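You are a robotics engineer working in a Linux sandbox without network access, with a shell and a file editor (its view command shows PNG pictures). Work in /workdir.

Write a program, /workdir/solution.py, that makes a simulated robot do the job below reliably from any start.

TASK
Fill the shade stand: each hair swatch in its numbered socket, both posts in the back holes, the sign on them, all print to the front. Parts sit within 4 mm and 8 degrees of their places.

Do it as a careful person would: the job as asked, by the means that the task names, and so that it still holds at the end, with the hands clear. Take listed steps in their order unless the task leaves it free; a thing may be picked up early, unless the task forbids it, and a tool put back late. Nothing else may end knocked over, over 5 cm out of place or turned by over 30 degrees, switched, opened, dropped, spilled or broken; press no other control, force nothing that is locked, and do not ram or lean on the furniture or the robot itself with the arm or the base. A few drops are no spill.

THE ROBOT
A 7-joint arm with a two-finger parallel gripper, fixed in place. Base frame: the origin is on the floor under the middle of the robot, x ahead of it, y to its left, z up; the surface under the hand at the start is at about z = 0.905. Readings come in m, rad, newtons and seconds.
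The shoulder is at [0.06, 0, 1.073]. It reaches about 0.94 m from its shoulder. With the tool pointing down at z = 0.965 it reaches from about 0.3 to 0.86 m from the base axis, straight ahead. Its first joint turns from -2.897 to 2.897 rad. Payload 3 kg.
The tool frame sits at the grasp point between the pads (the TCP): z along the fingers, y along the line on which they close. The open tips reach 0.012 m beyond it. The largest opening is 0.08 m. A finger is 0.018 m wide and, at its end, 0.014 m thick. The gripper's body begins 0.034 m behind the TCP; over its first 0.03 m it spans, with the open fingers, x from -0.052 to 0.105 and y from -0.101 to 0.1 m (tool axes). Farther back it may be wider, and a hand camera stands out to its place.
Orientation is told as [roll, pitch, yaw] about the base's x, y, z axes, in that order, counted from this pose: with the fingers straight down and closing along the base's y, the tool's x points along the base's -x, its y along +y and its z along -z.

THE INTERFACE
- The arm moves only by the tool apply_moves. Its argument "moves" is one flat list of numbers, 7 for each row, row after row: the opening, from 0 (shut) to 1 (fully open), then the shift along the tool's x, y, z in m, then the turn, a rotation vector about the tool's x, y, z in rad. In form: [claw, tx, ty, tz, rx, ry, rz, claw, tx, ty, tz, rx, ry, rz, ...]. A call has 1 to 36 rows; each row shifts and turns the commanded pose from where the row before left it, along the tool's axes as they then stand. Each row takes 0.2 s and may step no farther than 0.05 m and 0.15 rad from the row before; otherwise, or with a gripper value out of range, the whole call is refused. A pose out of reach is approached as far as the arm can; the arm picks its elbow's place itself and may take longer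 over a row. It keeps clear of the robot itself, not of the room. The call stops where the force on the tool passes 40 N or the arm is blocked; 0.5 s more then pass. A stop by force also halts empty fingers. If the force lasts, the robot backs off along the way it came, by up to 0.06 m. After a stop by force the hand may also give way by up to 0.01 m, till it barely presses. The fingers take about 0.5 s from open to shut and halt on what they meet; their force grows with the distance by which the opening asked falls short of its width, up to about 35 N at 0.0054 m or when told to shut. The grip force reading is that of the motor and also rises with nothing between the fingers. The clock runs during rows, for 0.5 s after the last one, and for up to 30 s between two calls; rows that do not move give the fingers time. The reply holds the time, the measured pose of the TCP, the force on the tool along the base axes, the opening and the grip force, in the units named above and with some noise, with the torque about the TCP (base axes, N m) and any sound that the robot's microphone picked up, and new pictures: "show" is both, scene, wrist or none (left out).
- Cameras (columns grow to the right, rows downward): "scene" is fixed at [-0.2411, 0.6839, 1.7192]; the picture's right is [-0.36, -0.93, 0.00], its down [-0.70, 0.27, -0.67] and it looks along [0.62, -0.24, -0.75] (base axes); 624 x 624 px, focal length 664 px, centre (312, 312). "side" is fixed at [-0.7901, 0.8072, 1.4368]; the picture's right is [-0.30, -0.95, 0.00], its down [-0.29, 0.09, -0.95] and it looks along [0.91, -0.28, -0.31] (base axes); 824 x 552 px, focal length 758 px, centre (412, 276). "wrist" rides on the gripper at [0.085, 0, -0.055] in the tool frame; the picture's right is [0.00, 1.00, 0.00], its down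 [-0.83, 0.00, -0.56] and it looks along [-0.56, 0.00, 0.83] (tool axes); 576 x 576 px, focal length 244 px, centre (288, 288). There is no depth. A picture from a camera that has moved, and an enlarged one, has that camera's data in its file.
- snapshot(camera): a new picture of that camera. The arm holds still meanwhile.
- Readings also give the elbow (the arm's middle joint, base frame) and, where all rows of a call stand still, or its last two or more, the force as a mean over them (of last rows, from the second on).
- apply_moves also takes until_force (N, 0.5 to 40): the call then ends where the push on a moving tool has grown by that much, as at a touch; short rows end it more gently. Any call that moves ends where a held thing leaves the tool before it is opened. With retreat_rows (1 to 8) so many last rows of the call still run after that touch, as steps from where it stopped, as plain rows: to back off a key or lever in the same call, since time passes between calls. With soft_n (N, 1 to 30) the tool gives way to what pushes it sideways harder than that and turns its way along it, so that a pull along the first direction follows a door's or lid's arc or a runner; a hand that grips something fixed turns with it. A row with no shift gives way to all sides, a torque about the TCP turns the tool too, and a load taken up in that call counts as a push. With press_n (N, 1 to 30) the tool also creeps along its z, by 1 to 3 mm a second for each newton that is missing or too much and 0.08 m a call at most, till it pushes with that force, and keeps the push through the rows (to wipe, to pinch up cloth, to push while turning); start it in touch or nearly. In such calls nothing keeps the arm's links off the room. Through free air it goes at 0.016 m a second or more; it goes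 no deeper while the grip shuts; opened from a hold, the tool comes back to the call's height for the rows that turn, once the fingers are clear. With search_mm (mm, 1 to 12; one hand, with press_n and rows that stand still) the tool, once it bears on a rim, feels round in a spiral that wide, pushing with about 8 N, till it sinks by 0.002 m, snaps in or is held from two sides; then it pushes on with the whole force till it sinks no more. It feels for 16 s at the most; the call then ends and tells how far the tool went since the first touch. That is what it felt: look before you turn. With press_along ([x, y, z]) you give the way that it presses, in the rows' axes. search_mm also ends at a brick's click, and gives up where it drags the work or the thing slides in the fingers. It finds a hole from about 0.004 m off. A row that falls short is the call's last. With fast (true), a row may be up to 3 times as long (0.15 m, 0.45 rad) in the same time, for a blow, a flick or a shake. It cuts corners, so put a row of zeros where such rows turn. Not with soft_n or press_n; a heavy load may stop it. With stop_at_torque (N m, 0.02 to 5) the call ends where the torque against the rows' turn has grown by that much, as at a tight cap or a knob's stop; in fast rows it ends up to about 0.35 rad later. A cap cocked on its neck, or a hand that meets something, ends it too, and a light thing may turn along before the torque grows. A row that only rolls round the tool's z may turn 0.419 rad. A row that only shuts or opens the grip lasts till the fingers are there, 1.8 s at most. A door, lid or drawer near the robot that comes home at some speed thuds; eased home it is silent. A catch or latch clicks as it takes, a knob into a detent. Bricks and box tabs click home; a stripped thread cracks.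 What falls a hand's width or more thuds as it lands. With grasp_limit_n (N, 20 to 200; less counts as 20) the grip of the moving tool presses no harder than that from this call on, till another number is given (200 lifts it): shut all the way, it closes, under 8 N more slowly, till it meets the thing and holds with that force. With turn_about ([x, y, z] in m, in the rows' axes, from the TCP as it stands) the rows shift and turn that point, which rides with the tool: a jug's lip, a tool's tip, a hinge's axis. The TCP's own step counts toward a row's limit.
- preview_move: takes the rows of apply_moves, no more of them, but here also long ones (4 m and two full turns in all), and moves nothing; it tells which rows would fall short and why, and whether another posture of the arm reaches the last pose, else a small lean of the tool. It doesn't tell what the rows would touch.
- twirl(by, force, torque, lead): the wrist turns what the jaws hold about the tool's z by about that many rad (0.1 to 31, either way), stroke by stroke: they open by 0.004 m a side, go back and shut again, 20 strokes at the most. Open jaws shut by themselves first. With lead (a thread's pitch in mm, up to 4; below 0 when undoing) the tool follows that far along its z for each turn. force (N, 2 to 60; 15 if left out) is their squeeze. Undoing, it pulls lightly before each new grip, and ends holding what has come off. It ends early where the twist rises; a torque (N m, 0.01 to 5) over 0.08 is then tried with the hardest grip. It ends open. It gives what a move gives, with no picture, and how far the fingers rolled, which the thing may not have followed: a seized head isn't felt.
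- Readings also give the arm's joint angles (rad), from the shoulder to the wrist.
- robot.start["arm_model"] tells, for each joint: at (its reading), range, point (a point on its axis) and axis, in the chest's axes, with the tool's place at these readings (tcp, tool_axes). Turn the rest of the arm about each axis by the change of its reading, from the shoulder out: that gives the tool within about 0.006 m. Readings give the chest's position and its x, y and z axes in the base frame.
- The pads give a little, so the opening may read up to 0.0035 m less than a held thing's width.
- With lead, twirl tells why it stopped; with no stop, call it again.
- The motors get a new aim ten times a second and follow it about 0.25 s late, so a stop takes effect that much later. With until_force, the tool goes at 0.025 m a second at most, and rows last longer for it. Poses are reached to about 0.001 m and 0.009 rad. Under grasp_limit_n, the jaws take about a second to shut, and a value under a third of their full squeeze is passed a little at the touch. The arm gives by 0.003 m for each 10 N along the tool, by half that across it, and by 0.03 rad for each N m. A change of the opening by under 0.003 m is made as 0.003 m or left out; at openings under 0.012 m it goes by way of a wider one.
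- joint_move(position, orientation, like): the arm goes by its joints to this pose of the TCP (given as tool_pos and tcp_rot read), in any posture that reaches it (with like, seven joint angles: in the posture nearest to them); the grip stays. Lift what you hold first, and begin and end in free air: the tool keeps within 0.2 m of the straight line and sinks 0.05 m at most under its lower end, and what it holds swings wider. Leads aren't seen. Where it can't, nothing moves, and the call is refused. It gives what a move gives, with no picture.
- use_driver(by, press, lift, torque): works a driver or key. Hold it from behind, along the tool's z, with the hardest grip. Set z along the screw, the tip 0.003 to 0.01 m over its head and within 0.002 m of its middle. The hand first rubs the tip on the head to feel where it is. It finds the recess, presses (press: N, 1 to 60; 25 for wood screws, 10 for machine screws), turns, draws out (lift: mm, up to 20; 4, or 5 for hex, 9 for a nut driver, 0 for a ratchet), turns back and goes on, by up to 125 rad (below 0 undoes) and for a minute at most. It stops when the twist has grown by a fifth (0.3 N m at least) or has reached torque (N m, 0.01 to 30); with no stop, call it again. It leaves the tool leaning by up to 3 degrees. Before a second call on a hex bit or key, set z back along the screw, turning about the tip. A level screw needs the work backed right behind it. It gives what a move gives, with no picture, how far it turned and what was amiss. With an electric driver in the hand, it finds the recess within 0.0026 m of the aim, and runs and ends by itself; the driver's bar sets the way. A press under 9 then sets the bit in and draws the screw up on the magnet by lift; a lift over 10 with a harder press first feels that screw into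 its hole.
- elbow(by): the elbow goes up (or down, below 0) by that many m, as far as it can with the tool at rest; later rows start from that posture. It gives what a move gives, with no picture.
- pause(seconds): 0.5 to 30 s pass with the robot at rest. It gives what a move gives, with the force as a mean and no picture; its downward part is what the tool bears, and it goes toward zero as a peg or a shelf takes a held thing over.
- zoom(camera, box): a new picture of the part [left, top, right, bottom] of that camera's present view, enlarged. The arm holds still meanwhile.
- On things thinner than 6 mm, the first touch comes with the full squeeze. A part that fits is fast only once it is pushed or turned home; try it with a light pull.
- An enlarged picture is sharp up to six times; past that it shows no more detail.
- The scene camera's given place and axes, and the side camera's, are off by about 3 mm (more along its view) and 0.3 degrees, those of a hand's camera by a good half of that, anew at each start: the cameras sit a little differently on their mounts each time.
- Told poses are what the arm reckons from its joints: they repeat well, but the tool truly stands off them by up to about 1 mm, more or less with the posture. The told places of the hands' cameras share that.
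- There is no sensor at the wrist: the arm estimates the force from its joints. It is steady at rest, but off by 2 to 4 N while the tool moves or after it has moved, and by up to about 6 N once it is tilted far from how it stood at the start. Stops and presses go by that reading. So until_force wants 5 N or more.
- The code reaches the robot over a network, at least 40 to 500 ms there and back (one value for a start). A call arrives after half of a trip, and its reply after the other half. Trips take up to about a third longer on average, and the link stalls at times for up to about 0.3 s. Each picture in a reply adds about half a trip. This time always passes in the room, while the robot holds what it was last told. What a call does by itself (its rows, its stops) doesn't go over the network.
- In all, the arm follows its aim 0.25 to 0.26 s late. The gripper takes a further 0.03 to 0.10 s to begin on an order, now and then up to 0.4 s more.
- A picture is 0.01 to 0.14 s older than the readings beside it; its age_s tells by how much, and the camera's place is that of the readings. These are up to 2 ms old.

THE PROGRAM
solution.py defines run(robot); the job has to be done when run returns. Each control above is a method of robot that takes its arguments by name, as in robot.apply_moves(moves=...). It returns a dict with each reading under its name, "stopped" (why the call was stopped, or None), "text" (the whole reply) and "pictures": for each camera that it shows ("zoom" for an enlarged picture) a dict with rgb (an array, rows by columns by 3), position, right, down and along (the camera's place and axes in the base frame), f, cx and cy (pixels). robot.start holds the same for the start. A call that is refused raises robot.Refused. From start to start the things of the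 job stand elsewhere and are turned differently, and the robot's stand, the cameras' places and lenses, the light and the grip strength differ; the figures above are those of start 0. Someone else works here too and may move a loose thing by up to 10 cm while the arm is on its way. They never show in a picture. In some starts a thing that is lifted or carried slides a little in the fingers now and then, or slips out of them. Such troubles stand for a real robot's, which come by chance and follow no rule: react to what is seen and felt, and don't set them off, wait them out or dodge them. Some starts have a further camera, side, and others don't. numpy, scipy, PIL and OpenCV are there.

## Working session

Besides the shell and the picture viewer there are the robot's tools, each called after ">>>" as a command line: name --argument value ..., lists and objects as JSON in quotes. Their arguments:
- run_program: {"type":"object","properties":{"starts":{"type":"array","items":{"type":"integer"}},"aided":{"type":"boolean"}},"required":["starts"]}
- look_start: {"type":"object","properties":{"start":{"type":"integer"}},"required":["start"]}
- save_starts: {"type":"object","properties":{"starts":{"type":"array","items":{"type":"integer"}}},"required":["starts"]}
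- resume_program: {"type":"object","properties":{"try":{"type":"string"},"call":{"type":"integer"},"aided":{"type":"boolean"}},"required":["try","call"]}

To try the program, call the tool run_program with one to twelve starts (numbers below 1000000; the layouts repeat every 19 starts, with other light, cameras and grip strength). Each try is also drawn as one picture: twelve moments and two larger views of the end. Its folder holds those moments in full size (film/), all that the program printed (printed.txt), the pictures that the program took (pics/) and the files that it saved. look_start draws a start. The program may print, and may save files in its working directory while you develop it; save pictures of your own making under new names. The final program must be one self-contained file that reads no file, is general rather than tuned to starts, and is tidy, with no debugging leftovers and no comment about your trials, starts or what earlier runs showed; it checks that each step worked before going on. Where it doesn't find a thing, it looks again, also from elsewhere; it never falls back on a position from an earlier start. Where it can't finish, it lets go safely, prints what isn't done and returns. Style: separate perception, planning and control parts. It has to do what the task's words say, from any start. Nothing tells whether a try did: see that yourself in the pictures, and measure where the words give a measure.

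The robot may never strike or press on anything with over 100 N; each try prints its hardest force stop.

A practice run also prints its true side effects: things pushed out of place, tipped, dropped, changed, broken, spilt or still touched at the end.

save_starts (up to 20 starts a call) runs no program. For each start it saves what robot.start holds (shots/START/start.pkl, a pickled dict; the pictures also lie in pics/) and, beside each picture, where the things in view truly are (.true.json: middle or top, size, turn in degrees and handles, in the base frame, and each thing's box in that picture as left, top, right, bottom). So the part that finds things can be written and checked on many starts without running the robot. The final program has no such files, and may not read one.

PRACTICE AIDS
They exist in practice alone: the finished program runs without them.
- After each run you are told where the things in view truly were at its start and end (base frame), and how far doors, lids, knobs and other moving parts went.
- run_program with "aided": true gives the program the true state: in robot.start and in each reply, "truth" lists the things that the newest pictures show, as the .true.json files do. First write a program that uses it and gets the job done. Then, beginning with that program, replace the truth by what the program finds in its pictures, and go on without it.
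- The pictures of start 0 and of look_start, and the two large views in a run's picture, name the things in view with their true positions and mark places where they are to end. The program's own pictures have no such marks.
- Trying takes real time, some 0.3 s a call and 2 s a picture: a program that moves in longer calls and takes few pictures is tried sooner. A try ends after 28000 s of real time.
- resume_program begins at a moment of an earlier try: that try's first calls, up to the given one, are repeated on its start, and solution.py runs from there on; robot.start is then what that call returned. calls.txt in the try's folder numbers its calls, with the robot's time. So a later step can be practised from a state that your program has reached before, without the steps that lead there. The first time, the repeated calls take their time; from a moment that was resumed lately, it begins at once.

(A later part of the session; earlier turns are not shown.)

View /workdir/v/scenes0.png

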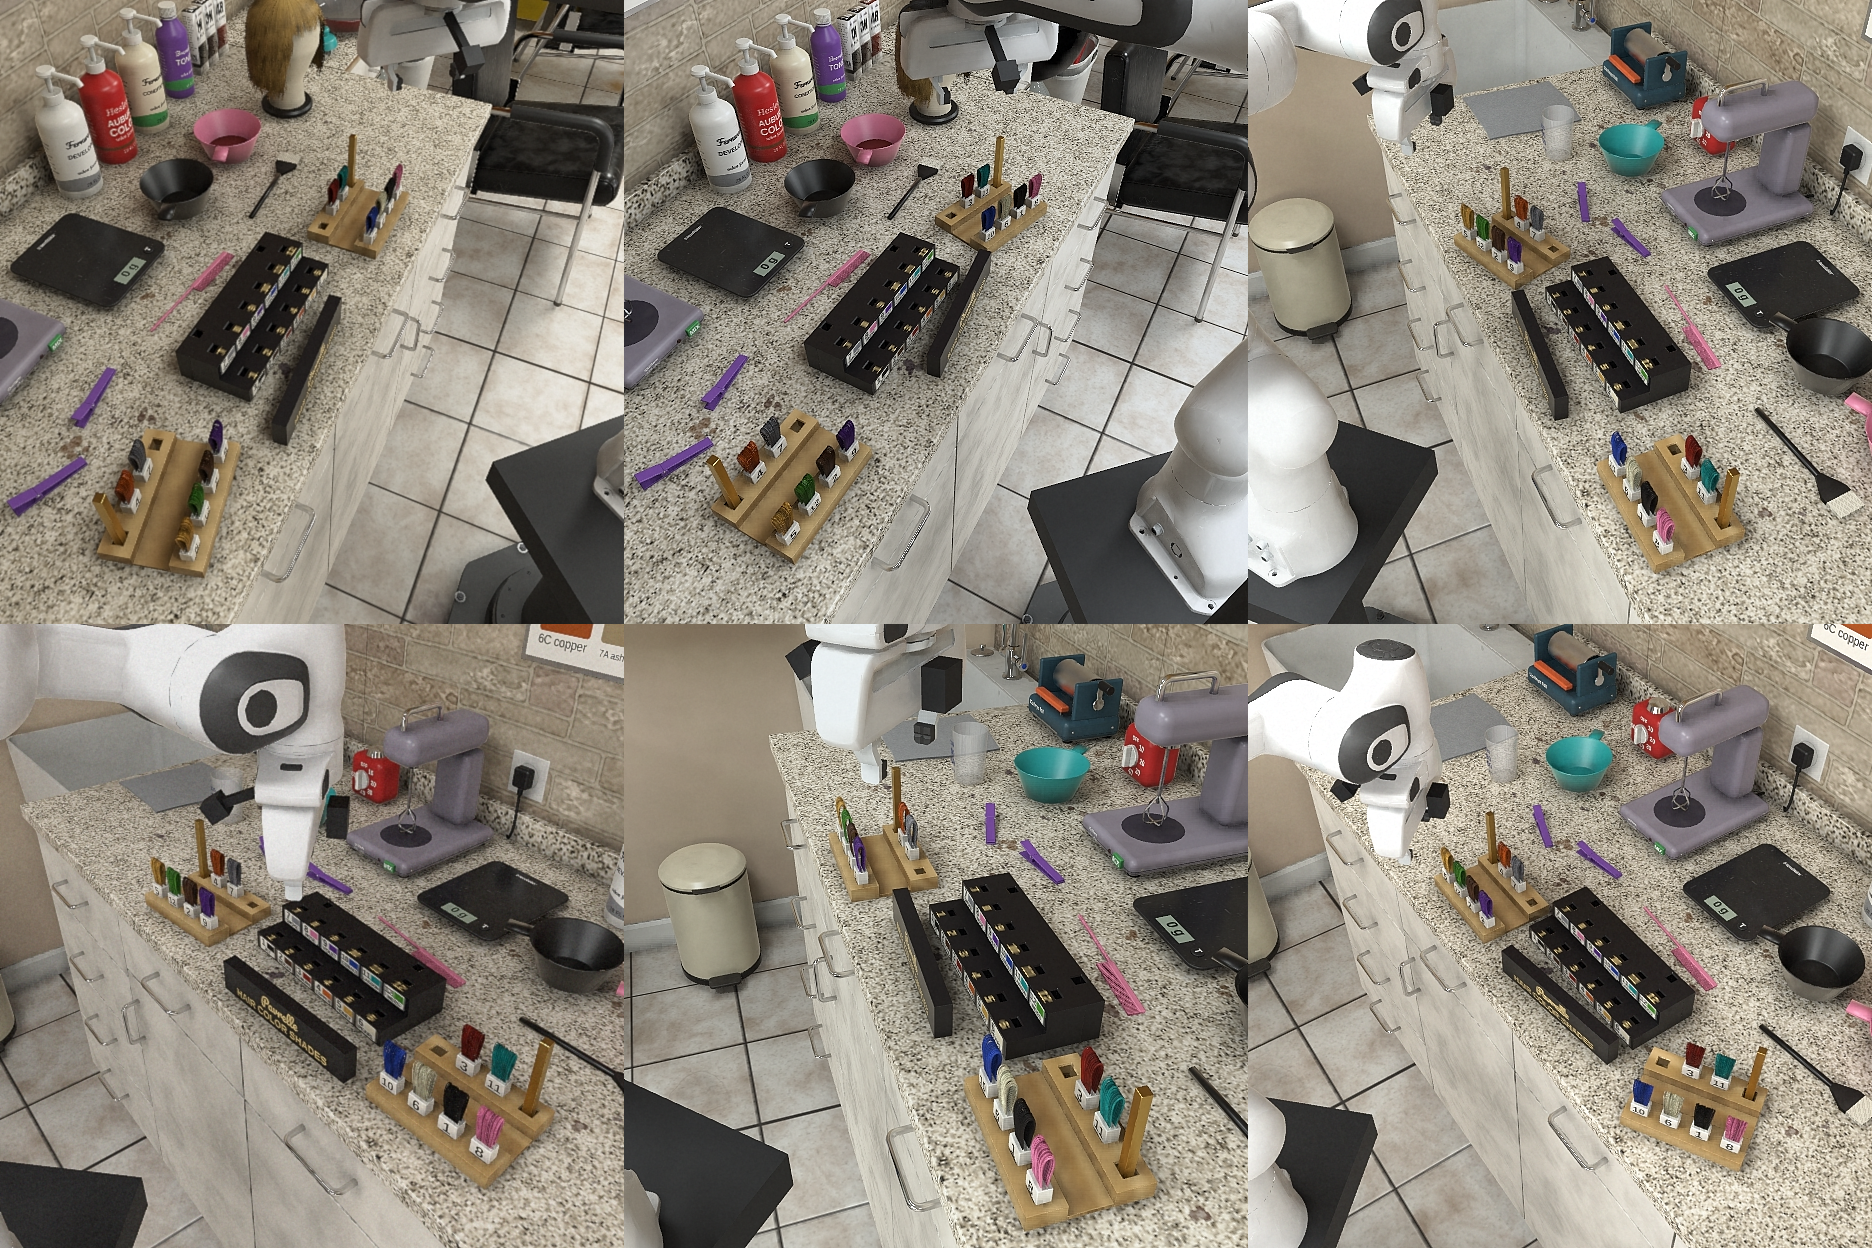

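View /workdir/v/scenes1.png

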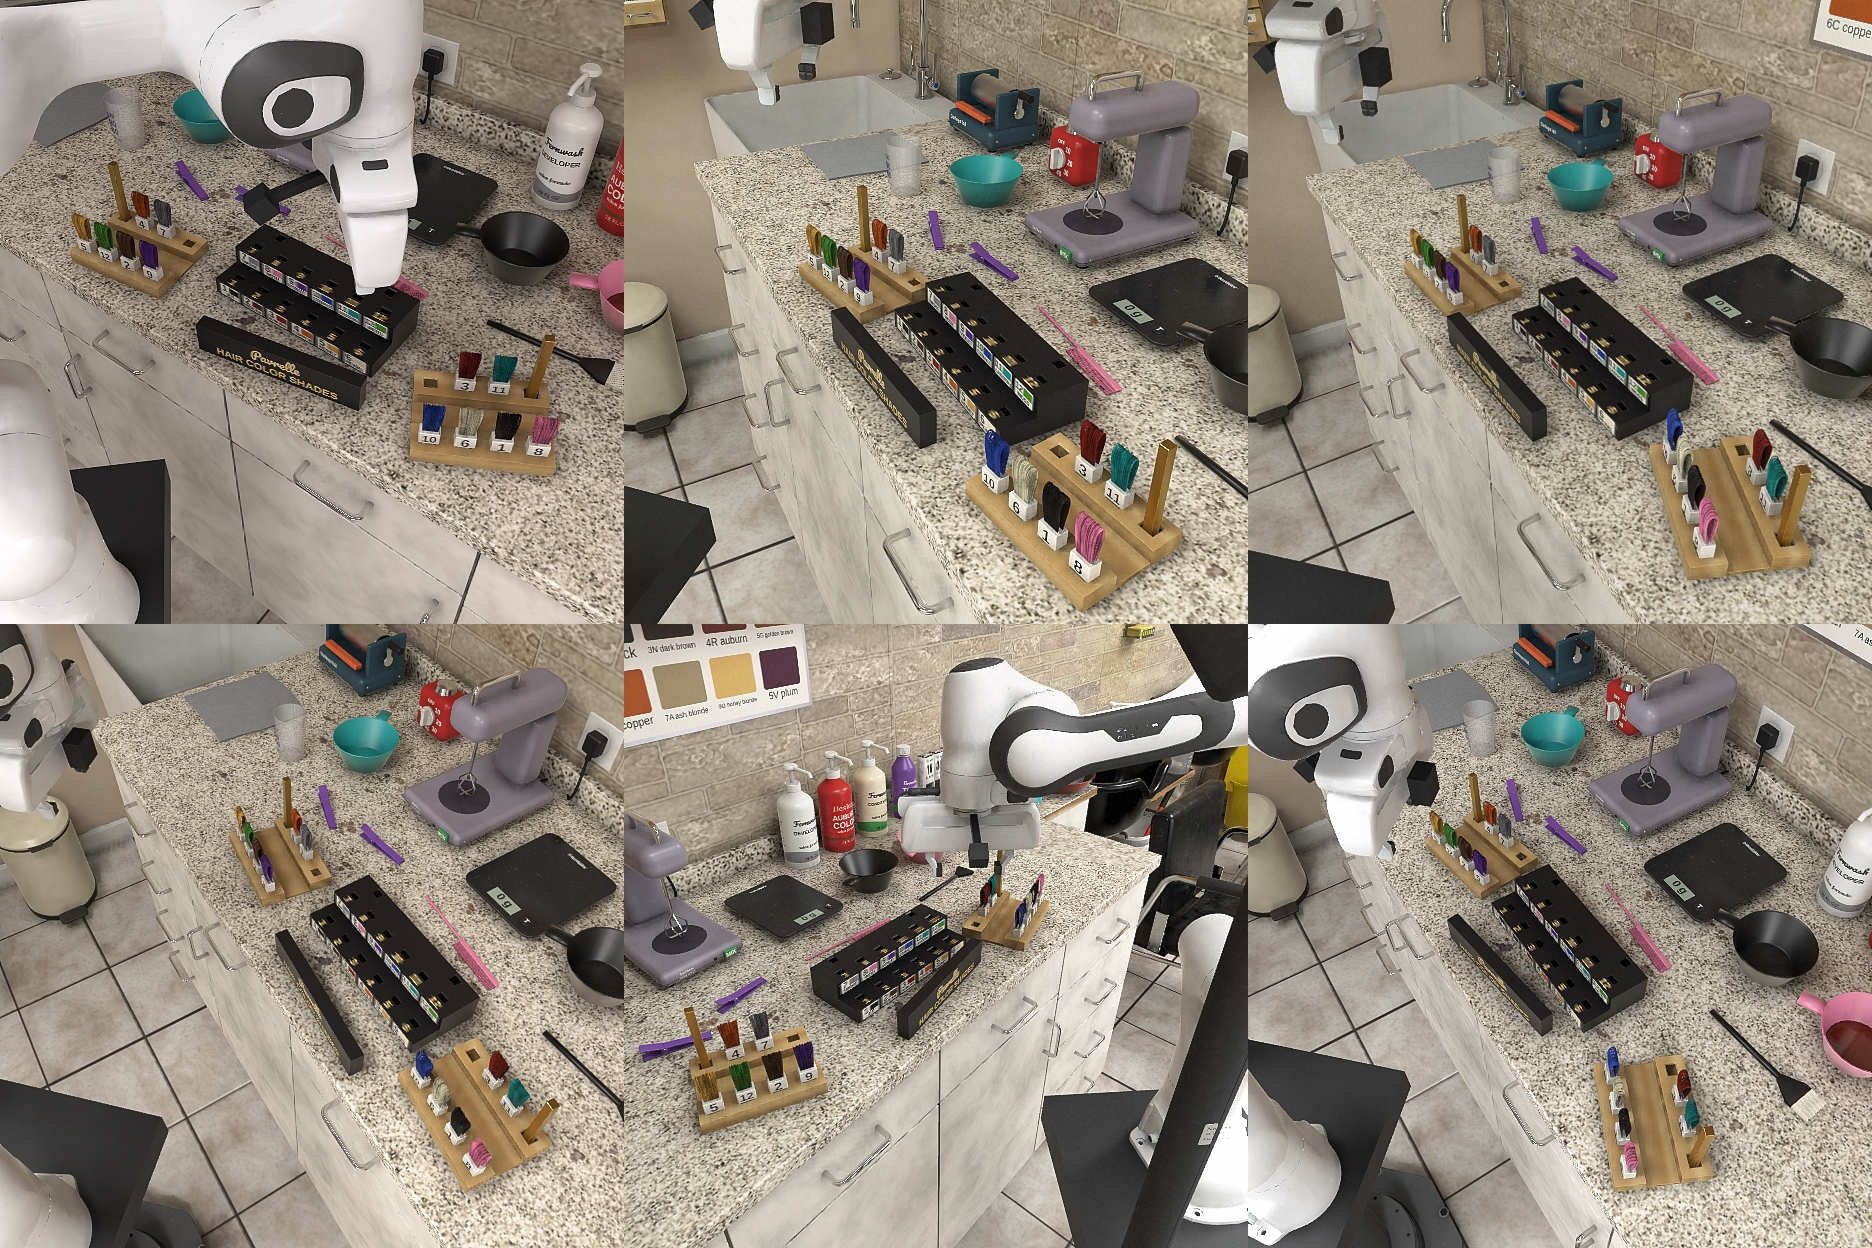

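View /workdir/v/scenes2.png

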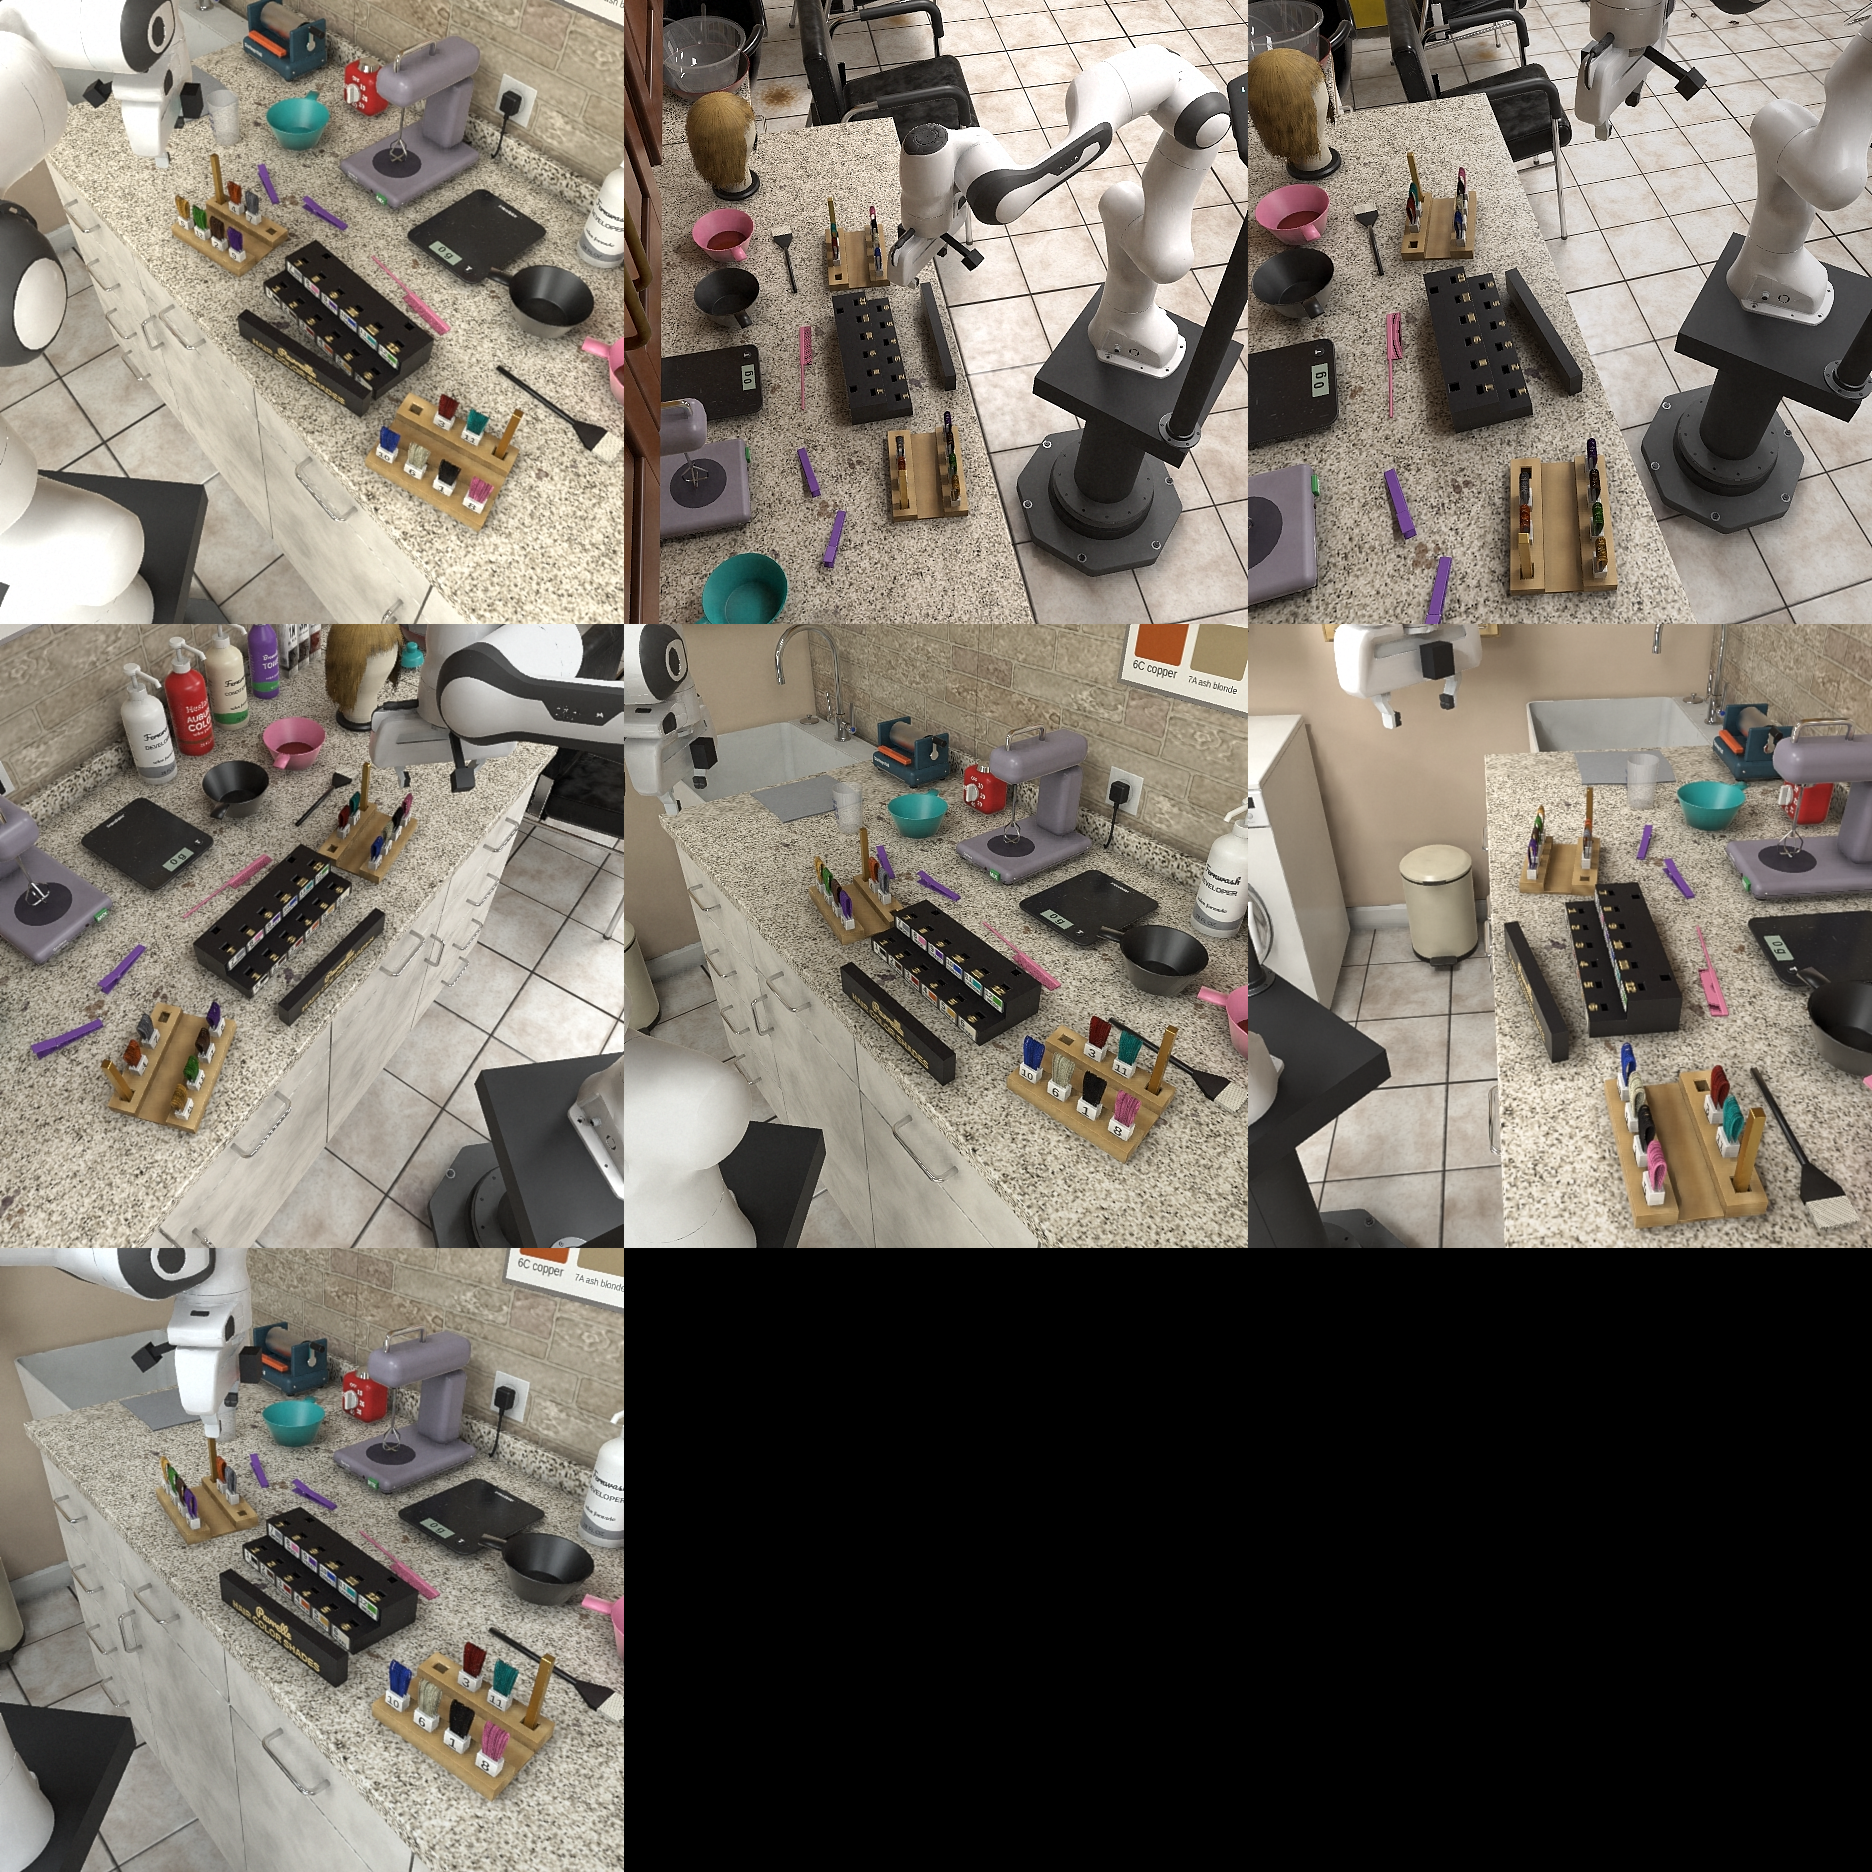

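```bash
cd /workdir; python3 -c "
import pickle,json,glob,numpy as np
names=set()
for s in range(19):
    d=pickle.load(open(f'shots/{s}/start.pkl','rb'))
    T={}
    for f in glob.glob(f'shots/{s}/pics/*.true.json'):
        for t in json.load(open(f))['things']:
            T[(t['name'],tuple(t.get('centre',t.get('top'))))]=t
    print('==',s,d['tool_pos'],d['tcp_rot'],d['chest position'],list(d['pictures']),round(d['pictures']['wrist']['f']), d['joint angles'])
    for k,t in T.items():
        names.add(k[0])
        if 'hair' not in k[0]: print('   ',k,t['size'],t['yaw'],t['foot_top_z'],{a:b for a,b in t.items() if a not in('name','centre','size','yaw','foot_top_z','box','tilt')})
print(names)
"
```

```text
== 0 [0.4942, 0.2409, 1.2556] [0.0, 0.0, 0.0] [0.0, -0.0, 1.0728] ['scene', 'wrist', 'side'] 244 [0.457, -0.192, 0.044, 1.81, 0.009, 1.524, 0.499]
    ('gold sign post', (0.156, 0.785, 0.972)) [0.012, 0.012, 0.125] -31.0 [0.91, 1.035] {}
    ('gold sign post', (0.7, 0.251, 0.972)) [0.012, 0.012, 0.125] -45.0 [0.91, 1.035] {}
    ('black shade sign', (0.319, 0.477, 0.93)) [0.25, 0.022, 0.05] -40.0 [0.905, 0.955] {}
    ('wooden swatch holder', (0.621, 0.266, 0.916)) [0.176, 0.132, 0.022] -45.0 [0.905, 0.927] {}
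== 1 [0.4911, 0.2206, 1.2712] [0.0, 0.0, 0.0] [0.0, 0.0, 1.0729] ['scene', 'wrist', 'side'] 244 [0.436, -0.22, 0.033, 1.801, 0.007, 1.562, 0.468]
    ('gold sign post', (0.178, 0.645, 0.972)) [0.012, 0.012, 0.125] -46.0 [0.91, 1.035] {}
    ('gold sign post', (0.713, 0.086, 0.972)) [0.012, 0.012, 0.125] -61.0 [0.91, 1.035] {}
    ('black shade sign', (0.411, 0.259, 0.93)) [0.25, 0.022, 0.05] -38.0 [0.905, 0.955] {}
    ('black shade stand', (0.445, 0.374, 0.935)) [0.286, 0.118, 0.06] -45.0 [0.905, 0.965] {}
== 2 [0.0584, 0.478, 1.1896] [0.0, 0.0, 0.0] [-0.0002, 0.0002, 1.073] ['scene', 'wrist', 'side'] 244 [1.131, -0.288, 0.387, 2.053, 0.11, 1.358, 1.482]
    ('gold sign post', (0.12, 0.642, 0.972)) [0.012, 0.012, 0.125] -27.0 [0.91, 1.035] {}
    ('gold sign post', (0.657, 0.12, 0.972)) [0.012, 0.012, 0.125] -46.0 [0.91, 1.035] {}
    ('black shade sign', (0.312, 0.325, 0.93)) [0.25, 0.022, 0.05] -52.0 [0.905, 0.955] {}
    ('wooden swatch holder', (0.159, 0.572, 0.916)) [0.176, 0.132, 0.022] -27.0 [0.905, 0.927] {}
== 3 [0.3629, 0.3505, 1.1649] [0.0, 0.0, 0.0] [-0.0001, -0.0001, 1.073] ['scene', 'wrist', 'side'] 244 [0.836, -0.307, 0.019, 2.157, 0.007, 1.29, 0.852]
    ('gold sign post', (0.138, 0.708, 0.972)) [0.012, 0.012, 0.125] -38.0 [0.91, 1.035] {}
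    ('gold sign post', (0.645, 0.238, 0.972)) [0.012, 0.012, 0.125] -40.0 [0.91, 1.035] {}
    ('black shade sign', (0.34, 0.359, 0.93)) [0.25, 0.022, 0.05] -41.0 [0.905, 0.955] {}
    ('black shade stand', (0.409, 0.48, 0.935)) [0.286, 0.118, 0.06] -45.0 [0.905, 0.965] {}
== 4 [0.2819, 0.3252, 1.2633] [0.0, 0.0, 0.0] [-0.0001, -0.0, 1.0729] ['scene', 'wrist', 'side'] 244 [0.85, -0.503, 0.089, 2.075, 0.044, 1.566, 0.927]
    ('gold sign post', (0.045, 0.718, 0.972)) [0.012, 0.012, 0.125] -46.0 [0.91, 1.035] {}
    ('gold sign post', (0.562, 0.241, 0.972)) [0.012, 0.012, 0.125] -46.0 [0.91, 1.035] {}
    ('black shade sign', (0.237, 0.436, 0.93)) [0.25, 0.022, 0.05] -49.0 [0.905, 0.955] {}
    ('black shade stand', (0.339, 0.48, 0.935)) [0.286, 0.118, 0.06] -45.0 [0.905, 0.965] {}
== 5 [0.2323, 0.417, 1.1886] [0.0, 0.0, 0.0] [-0.0001, 0.0001, 1.0729] ['scene', 'wrist', 'side'] 244 [1.255, -0.346, -0.066, 2.135, -0.023, 1.353, 1.199]
    ('gold sign post', (0.272, 0.665, 0.972)) [0.012, 0.012, 0.125] -46.0 [0.91, 1.035] {}
    ('gold sign post', (0.75, 0.241, 0.972)) [0.012, 0.012, 0.125] -15.0 [0.91, 1.035] {}
    ('black shade sign', (0.449, 0.355, 0.93)) [0.25, 0.022, 0.05] -38.0 [0.905, 0.955] {}
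    ('wooden swatch holder', (0.286, 0.586, 0.916)) [0.176, 0.132, 0.022] -46.0 [0.905, 0.927] {}
== 6 [0.422, 0.1251, 1.2071] [0.0, 0.002, 0.0] [-0.0001, 0.0002, 1.0731] ['scene', 'wrist', 'side'] 244 [0.258, -0.555, 0.058, 2.264, 0.031, 1.436, 0.302]
    ('gold sign post', (0.123, 0.576, 0.972)) [0.012, 0.012, 0.125] -37.0 [0.91, 1.035] {}
    ('gold sign post', (0.668, 0.126, 0.972)) [0.012, 0.012, 0.125] -16.0 [0.91, 1.035] {}
    ('black shade sign', (0.345, 0.224, 0.93)) [0.25, 0.022, 0.05] -34.0 [0.905, 0.955] {}
    ('wooden swatch holder', (0.593, 0.101, 0.916)) [0.176, 0.132, 0.022] -16.0 [0.905, 0.927] {}
== 7 [0.2494, 0.3996, 1.2656] [0.0, 0.0, 0.0] [-0.0002, 0.0, 1.0729] ['scene', 'wrist', 'side'] 244 [1.08, -0.353, 0.038, 1.944, 0.014, 1.55, 1.115]
    ('gold sign post', (0.225, 0.635, 0.972)) [0.012, 0.012, 0.125] -34.0 [0.91, 1.035] {}
    ('gold sign post', (0.712, 0.186, 0.972)) [0.012, 0.012, 0.125] -37.0 [0.91, 1.035] {}
    ('black shade sign', (0.368, 0.335, 0.93)) [0.25, 0.022, 0.05] -42.0 [0.905, 0.955] {}
    ('wooden swatch holder', (0.254, 0.561, 0.916)) [0.176, 0.132, 0.022] -34.0 [0.905, 0.927] {}
== 8 [0.0737, 0.4794, 1.2657] [0.001, 0.0, 0.0] [0.0, -0.0001, 1.073] ['scene', 'wrist', 'side'] 244 [1.042, -0.265, 0.424, 1.833, 0.108, 1.552, 1.45]
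    ('gold sign post', (0.091, 0.756, 0.972)) [0.012, 0.012, 0.125] -42.0 [0.91, 1.035] {}
    ('gold sign post', (0.633, 0.252, 0.972)) [0.012, 0.012, 0.125] -69.0 [0.91, 1.035] {}
    ('black shade sign', (0.245, 0.442, 0.93)) [0.25, 0.022, 0.05] -44.0 [0.905, 0.955] {}
    ('wooden swatch holder', (0.11, 0.679, 0.916)) [0.176, 0.132, 0.022] -42.0 [0.905, 0.927] {}
== 9 [0.0314, 0.4538, 1.2206] [0.0, 0.0, 0.0] [-0.0001, 0.0002, 1.0731] ['scene', 'wrist', 'side'] 244 [1.168, -0.365, 0.386, 2.04, 0.136, 1.442, 1.513]
    ('gold sign post', (0.246, 0.749, 0.972)) [0.012, 0.012, 0.125] -54.0 [0.91, 1.035] {}
    ('gold sign post', (0.709, 0.243, 0.972)) [0.012, 0.012, 0.125] -51.0 [0.91, 1.035] {}
    ('black shade sign', (0.386, 0.384, 0.93)) [0.25, 0.022, 0.05] -50.0 [0.905, 0.955] {}
    ('wooden swatch holder', (0.249, 0.669, 0.916)) [0.176, 0.132, 0.022] -54.0 [0.905, 0.927] {}
== 10 [0.2461, 0.3589, 1.1671] [-0.002, 0.0, 0.0] [0.0002, 0.0001, 1.0732] ['scene', 'wrist', 'side'] 244 [1.536, -0.531, -0.365, 2.311, -0.185, 1.339, 1.264]
    ('gold sign post', (0.102, 0.763, 0.972)) [0.012, 0.012, 0.125] -69.0 [0.91, 1.035] {}
    ('gold sign post', (0.571, 0.248, 0.972)) [0.012, 0.012, 0.125] -29.0 [0.91, 1.035] {}
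    ('black shade sign', (0.261, 0.394, 0.93)) [0.25, 0.022, 0.05] -35.0 [0.905, 0.955] {}
    ('black shade stand', (0.339, 0.48, 0.935)) [0.286, 0.118, 0.06] -45.0 [0.905, 0.965] {}
== 11 [0.2231, 0.3148, 1.2575] [0.0, 0.0, 0.0] [-0.0, -0.0001, 1.0731] ['scene', 'wrist', 'side'] 244 [0.983, -0.623, 0.077, 2.18, 0.044, 1.581, 1.044]
    ('gold sign post', (0.183, 0.674, 0.972)) [0.012, 0.012, 0.125] -37.0 [0.91, 1.035] {}
    ('gold sign post', (0.65, 0.1, 0.972)) [0.012, 0.012, 0.125] -71.0 [0.91, 1.035] {}
    ('black shade sign', (0.316, 0.333, 0.93)) [0.25, 0.022, 0.05] -38.0 [0.905, 0.955] {}
    ('black shade stand', (0.409, 0.409, 0.935)) [0.286, 0.118, 0.06] -45.0 [0.905, 0.965] {}
== 12 [0.1055, 0.5393, 1.1937] [0.0, 0.0, 0.0] [-0.0, 0.0002, 1.0731] ['scene', 'wrist', 'side'] 244 [1.368, -0.07, 0.113, 1.833, 0.007, 1.377, 1.48]
    ('gold sign post', (0.116, 0.715, 0.972)) [0.012, 0.012, 0.125] -34.0 [0.91, 1.035] {}
    ('gold sign post', (0.61, 0.221, 0.972)) [0.012, 0.012, 0.125] -28.0 [0.91, 1.035] {}
    ('black shade sign', (0.315, 0.349, 0.93)) [0.25, 0.022, 0.05] -34.0 [0.905, 0.955] {}
    ('wooden swatch holder', (0.146, 0.641, 0.916)) [0.176, 0.132, 0.022] -34.0 [0.905, 0.927] {}
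== 13 [0.317, 0.4085, 1.183] [0.0, 0.0, 0.001] [0.0, 0.0002, 1.0728] ['scene', 'wrist', 'side'] 244 [0.981, -0.25, 0.024, 2.056, 0.007, 1.335, 1.004]
    ('gold sign post', (0.165, 0.713, 0.972)) [0.012, 0.012, 0.125] -51.0 [0.91, 1.035] {}
    ('gold sign post', (0.685, 0.244, 0.972)) [0.012, 0.012, 0.125] -49.0 [0.91, 1.035] {}
    ('black shade sign', (0.327, 0.362, 0.93)) [0.25, 0.022, 0.05] -45.0 [0.905, 0.955] {}
    ('black shade stand', (0.409, 0.48, 0.935)) [0.286, 0.118, 0.06] -45.0 [0.905, 0.965] {}
== 14 [0.2855, 0.3251, 1.2613] [0.0, 0.0, 0.0] [-0.0001, -0.0001, 1.073] ['scene', 'wrist', 'side'] 244 [0.846, -0.497, 0.087, 2.077, 0.042, 1.56, 0.923]
    ('gold sign post', (0.152, 0.817, 0.972)) [0.012, 0.012, 0.125] -58.0 [0.91, 1.035] {}
    ('gold sign post', (0.713, 0.299, 0.972)) [0.012, 0.012, 0.125] -58.0 [0.91, 1.035] {}
    ('black shade sign', (0.33, 0.473, 0.93)) [0.25, 0.022, 0.05] -35.0 [0.905, 0.955] {}
    ('black shade stand', (0.409, 0.551, 0.935)) [0.286, 0.118, 0.06] -45.0 [0.905, 0.965] {}
== 15 [0.4374, 0.3019, 1.1904] [0.0, 0.0, 0.0] [0.0, -0.0, 1.073] ['scene', 'wrist', 'side'] 244 [0.634, -0.248, 0.037, 2.035, 0.009, 1.354, 0.667]
    ('gold sign post', (0.12, 0.796, 0.972)) [0.012, 0.012, 0.125] -23.0 [0.91, 1.035] {}
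    ('gold sign post', (0.672, 0.35, 0.972)) [0.012, 0.012, 0.125] -37.0 [0.91, 1.035] {}
    ('black shade sign', (0.301, 0.467, 0.93)) [0.25, 0.022, 0.05] -48.0 [0.905, 0.955] {}
    ('wooden swatch holder', (0.592, 0.354, 0.916)) [0.176, 0.132, 0.022] -37.0 [0.905, 0.927] {}
== 16 [-0.0773, 0.4745, 1.1768] [0.0, 0.0, 0.0] [-0.0, 0.0001, 1.073] ['scene', 'wrist', 'side'] 244 [1.358, -0.239, 0.445, 2.033, 0.105, 1.325, 1.766]
    ('gold sign post', (0.144, 0.665, 0.972)) [0.012, 0.012, 0.125] -55.0 [0.91, 1.035] {}
    ('gold sign post', (0.629, 0.205, 0.972)) [0.012, 0.012, 0.125] -34.0 [0.91, 1.035] {}
    ('black shade sign', (0.271, 0.282, 0.93)) [0.25, 0.022, 0.05] -43.0 [0.905, 0.955] {}
    ('wooden swatch holder', (0.146, 0.585, 0.916)) [0.176, 0.132, 0.022] -55.0 [0.905, 0.927] {}
== 17 [0.1951, 0.3453, 1.2636] [0.002, 0.0, 0.0] [-0.0, -0.0002, 1.0731] ['scene', 'wrist', 'side'] 244 [1.126, -0.569, 0.051, 2.128, 0.028, 1.581, 1.168]
    ('gold sign post', (0.2, 0.704, 0.972)) [0.012, 0.012, 0.125] -56.0 [0.91, 1.035] {}
    ('gold sign post', (0.76, 0.214, 0.972)) [0.012, 0.012, 0.125] -44.0 [0.91, 1.035] {}
    ('black shade sign', (0.396, 0.317, 0.93)) [0.25, 0.022, 0.05] -34.0 [0.905, 0.955] {}
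    ('black shade stand', (0.445, 0.445, 0.935)) [0.286, 0.118, 0.06] -45.0 [0.905, 0.965] {}
== 18 [0.3121, 0.3505, 1.2043] [0.002, -0.002, 0.0] [-0.0002, 0.0001, 1.0729] ['scene', 'wrist', 'side'] 244 [0.908, -0.407, 0.033, 2.15, 0.014, 1.396, 0.935]
    ('gold sign post', (0.199, 0.649, 0.972)) [0.012, 0.012, 0.125] -54.0 [0.91, 1.035] {}
    ('gold sign post', (0.727, 0.127, 0.972)) [0.012, 0.012, 0.125] -37.0 [0.91, 1.035] {}
    ('black shade sign', (0.397, 0.255, 0.93)) [0.25, 0.022, 0.05] -39.0 [0.905, 0.955] {}
    ('black shade stand', (0.445, 0.374, 0.935)) [0.286, 0.118, 0.06] -45.0 [0.905, 0.965] {}
{'black shade stand', 'black hair swatch', 'wooden swatch holder', 'purple hair swatch', 'gold hair swatch', 'gold sign post', 'pink hair swatch', 'orange hair swatch', 'green hair swatch', 'teal hair swatch', 'cream hair swatch', 'blue hair swatch', 'black shade sign', 'brown hair swatch', 'red hair swatch', 'grey hair swatch'}
```

```bash
cd /workdir; python3 -c "
from PIL import Image
import pickle
W=Image.new('RGB',(400*5,340*4))
for s in range(19):
    d=pickle.load(open(f'shots/{s}/start.pkl','rb'))
    W.paste(Image.fromarray(d['pictures']['wrist']['rgb']).resize((400,400)).crop((0,0,400,340)),((s%5)*400,(s//5)*340))
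W.save(f'v/wrists.png')
"
```

```text
(no output)
```

>>> look_start --start 6

```text
time: 0.0
tool_pos: [0.422, 0.1251, 1.2071]
tcp_rot: [0.0, 0.002, 0.0]
contact_force: [0.0, 0.0, 0.0]
torque: [0.0, 0.0, 0.0]
width: 0.0801
gripper_force: 0.0
joint angles: [0.258, -0.555, 0.058, 2.264, 0.031, 1.436, 0.302]
elbow: [-0.035, -0.02, 1.3849]
chest position: [-0.0001, 0.0002, 1.0731]
chest axes: [[1.0, 0.0, 0.0], [0.0, 1.0, 0.0], [0.0, 0.0, 1.0]]
pictures: runs/002_start6/pics/000_scene.png, runs/002_start6/pics/000_wrist.png, runs/002_start6/pics/000_side.png
```

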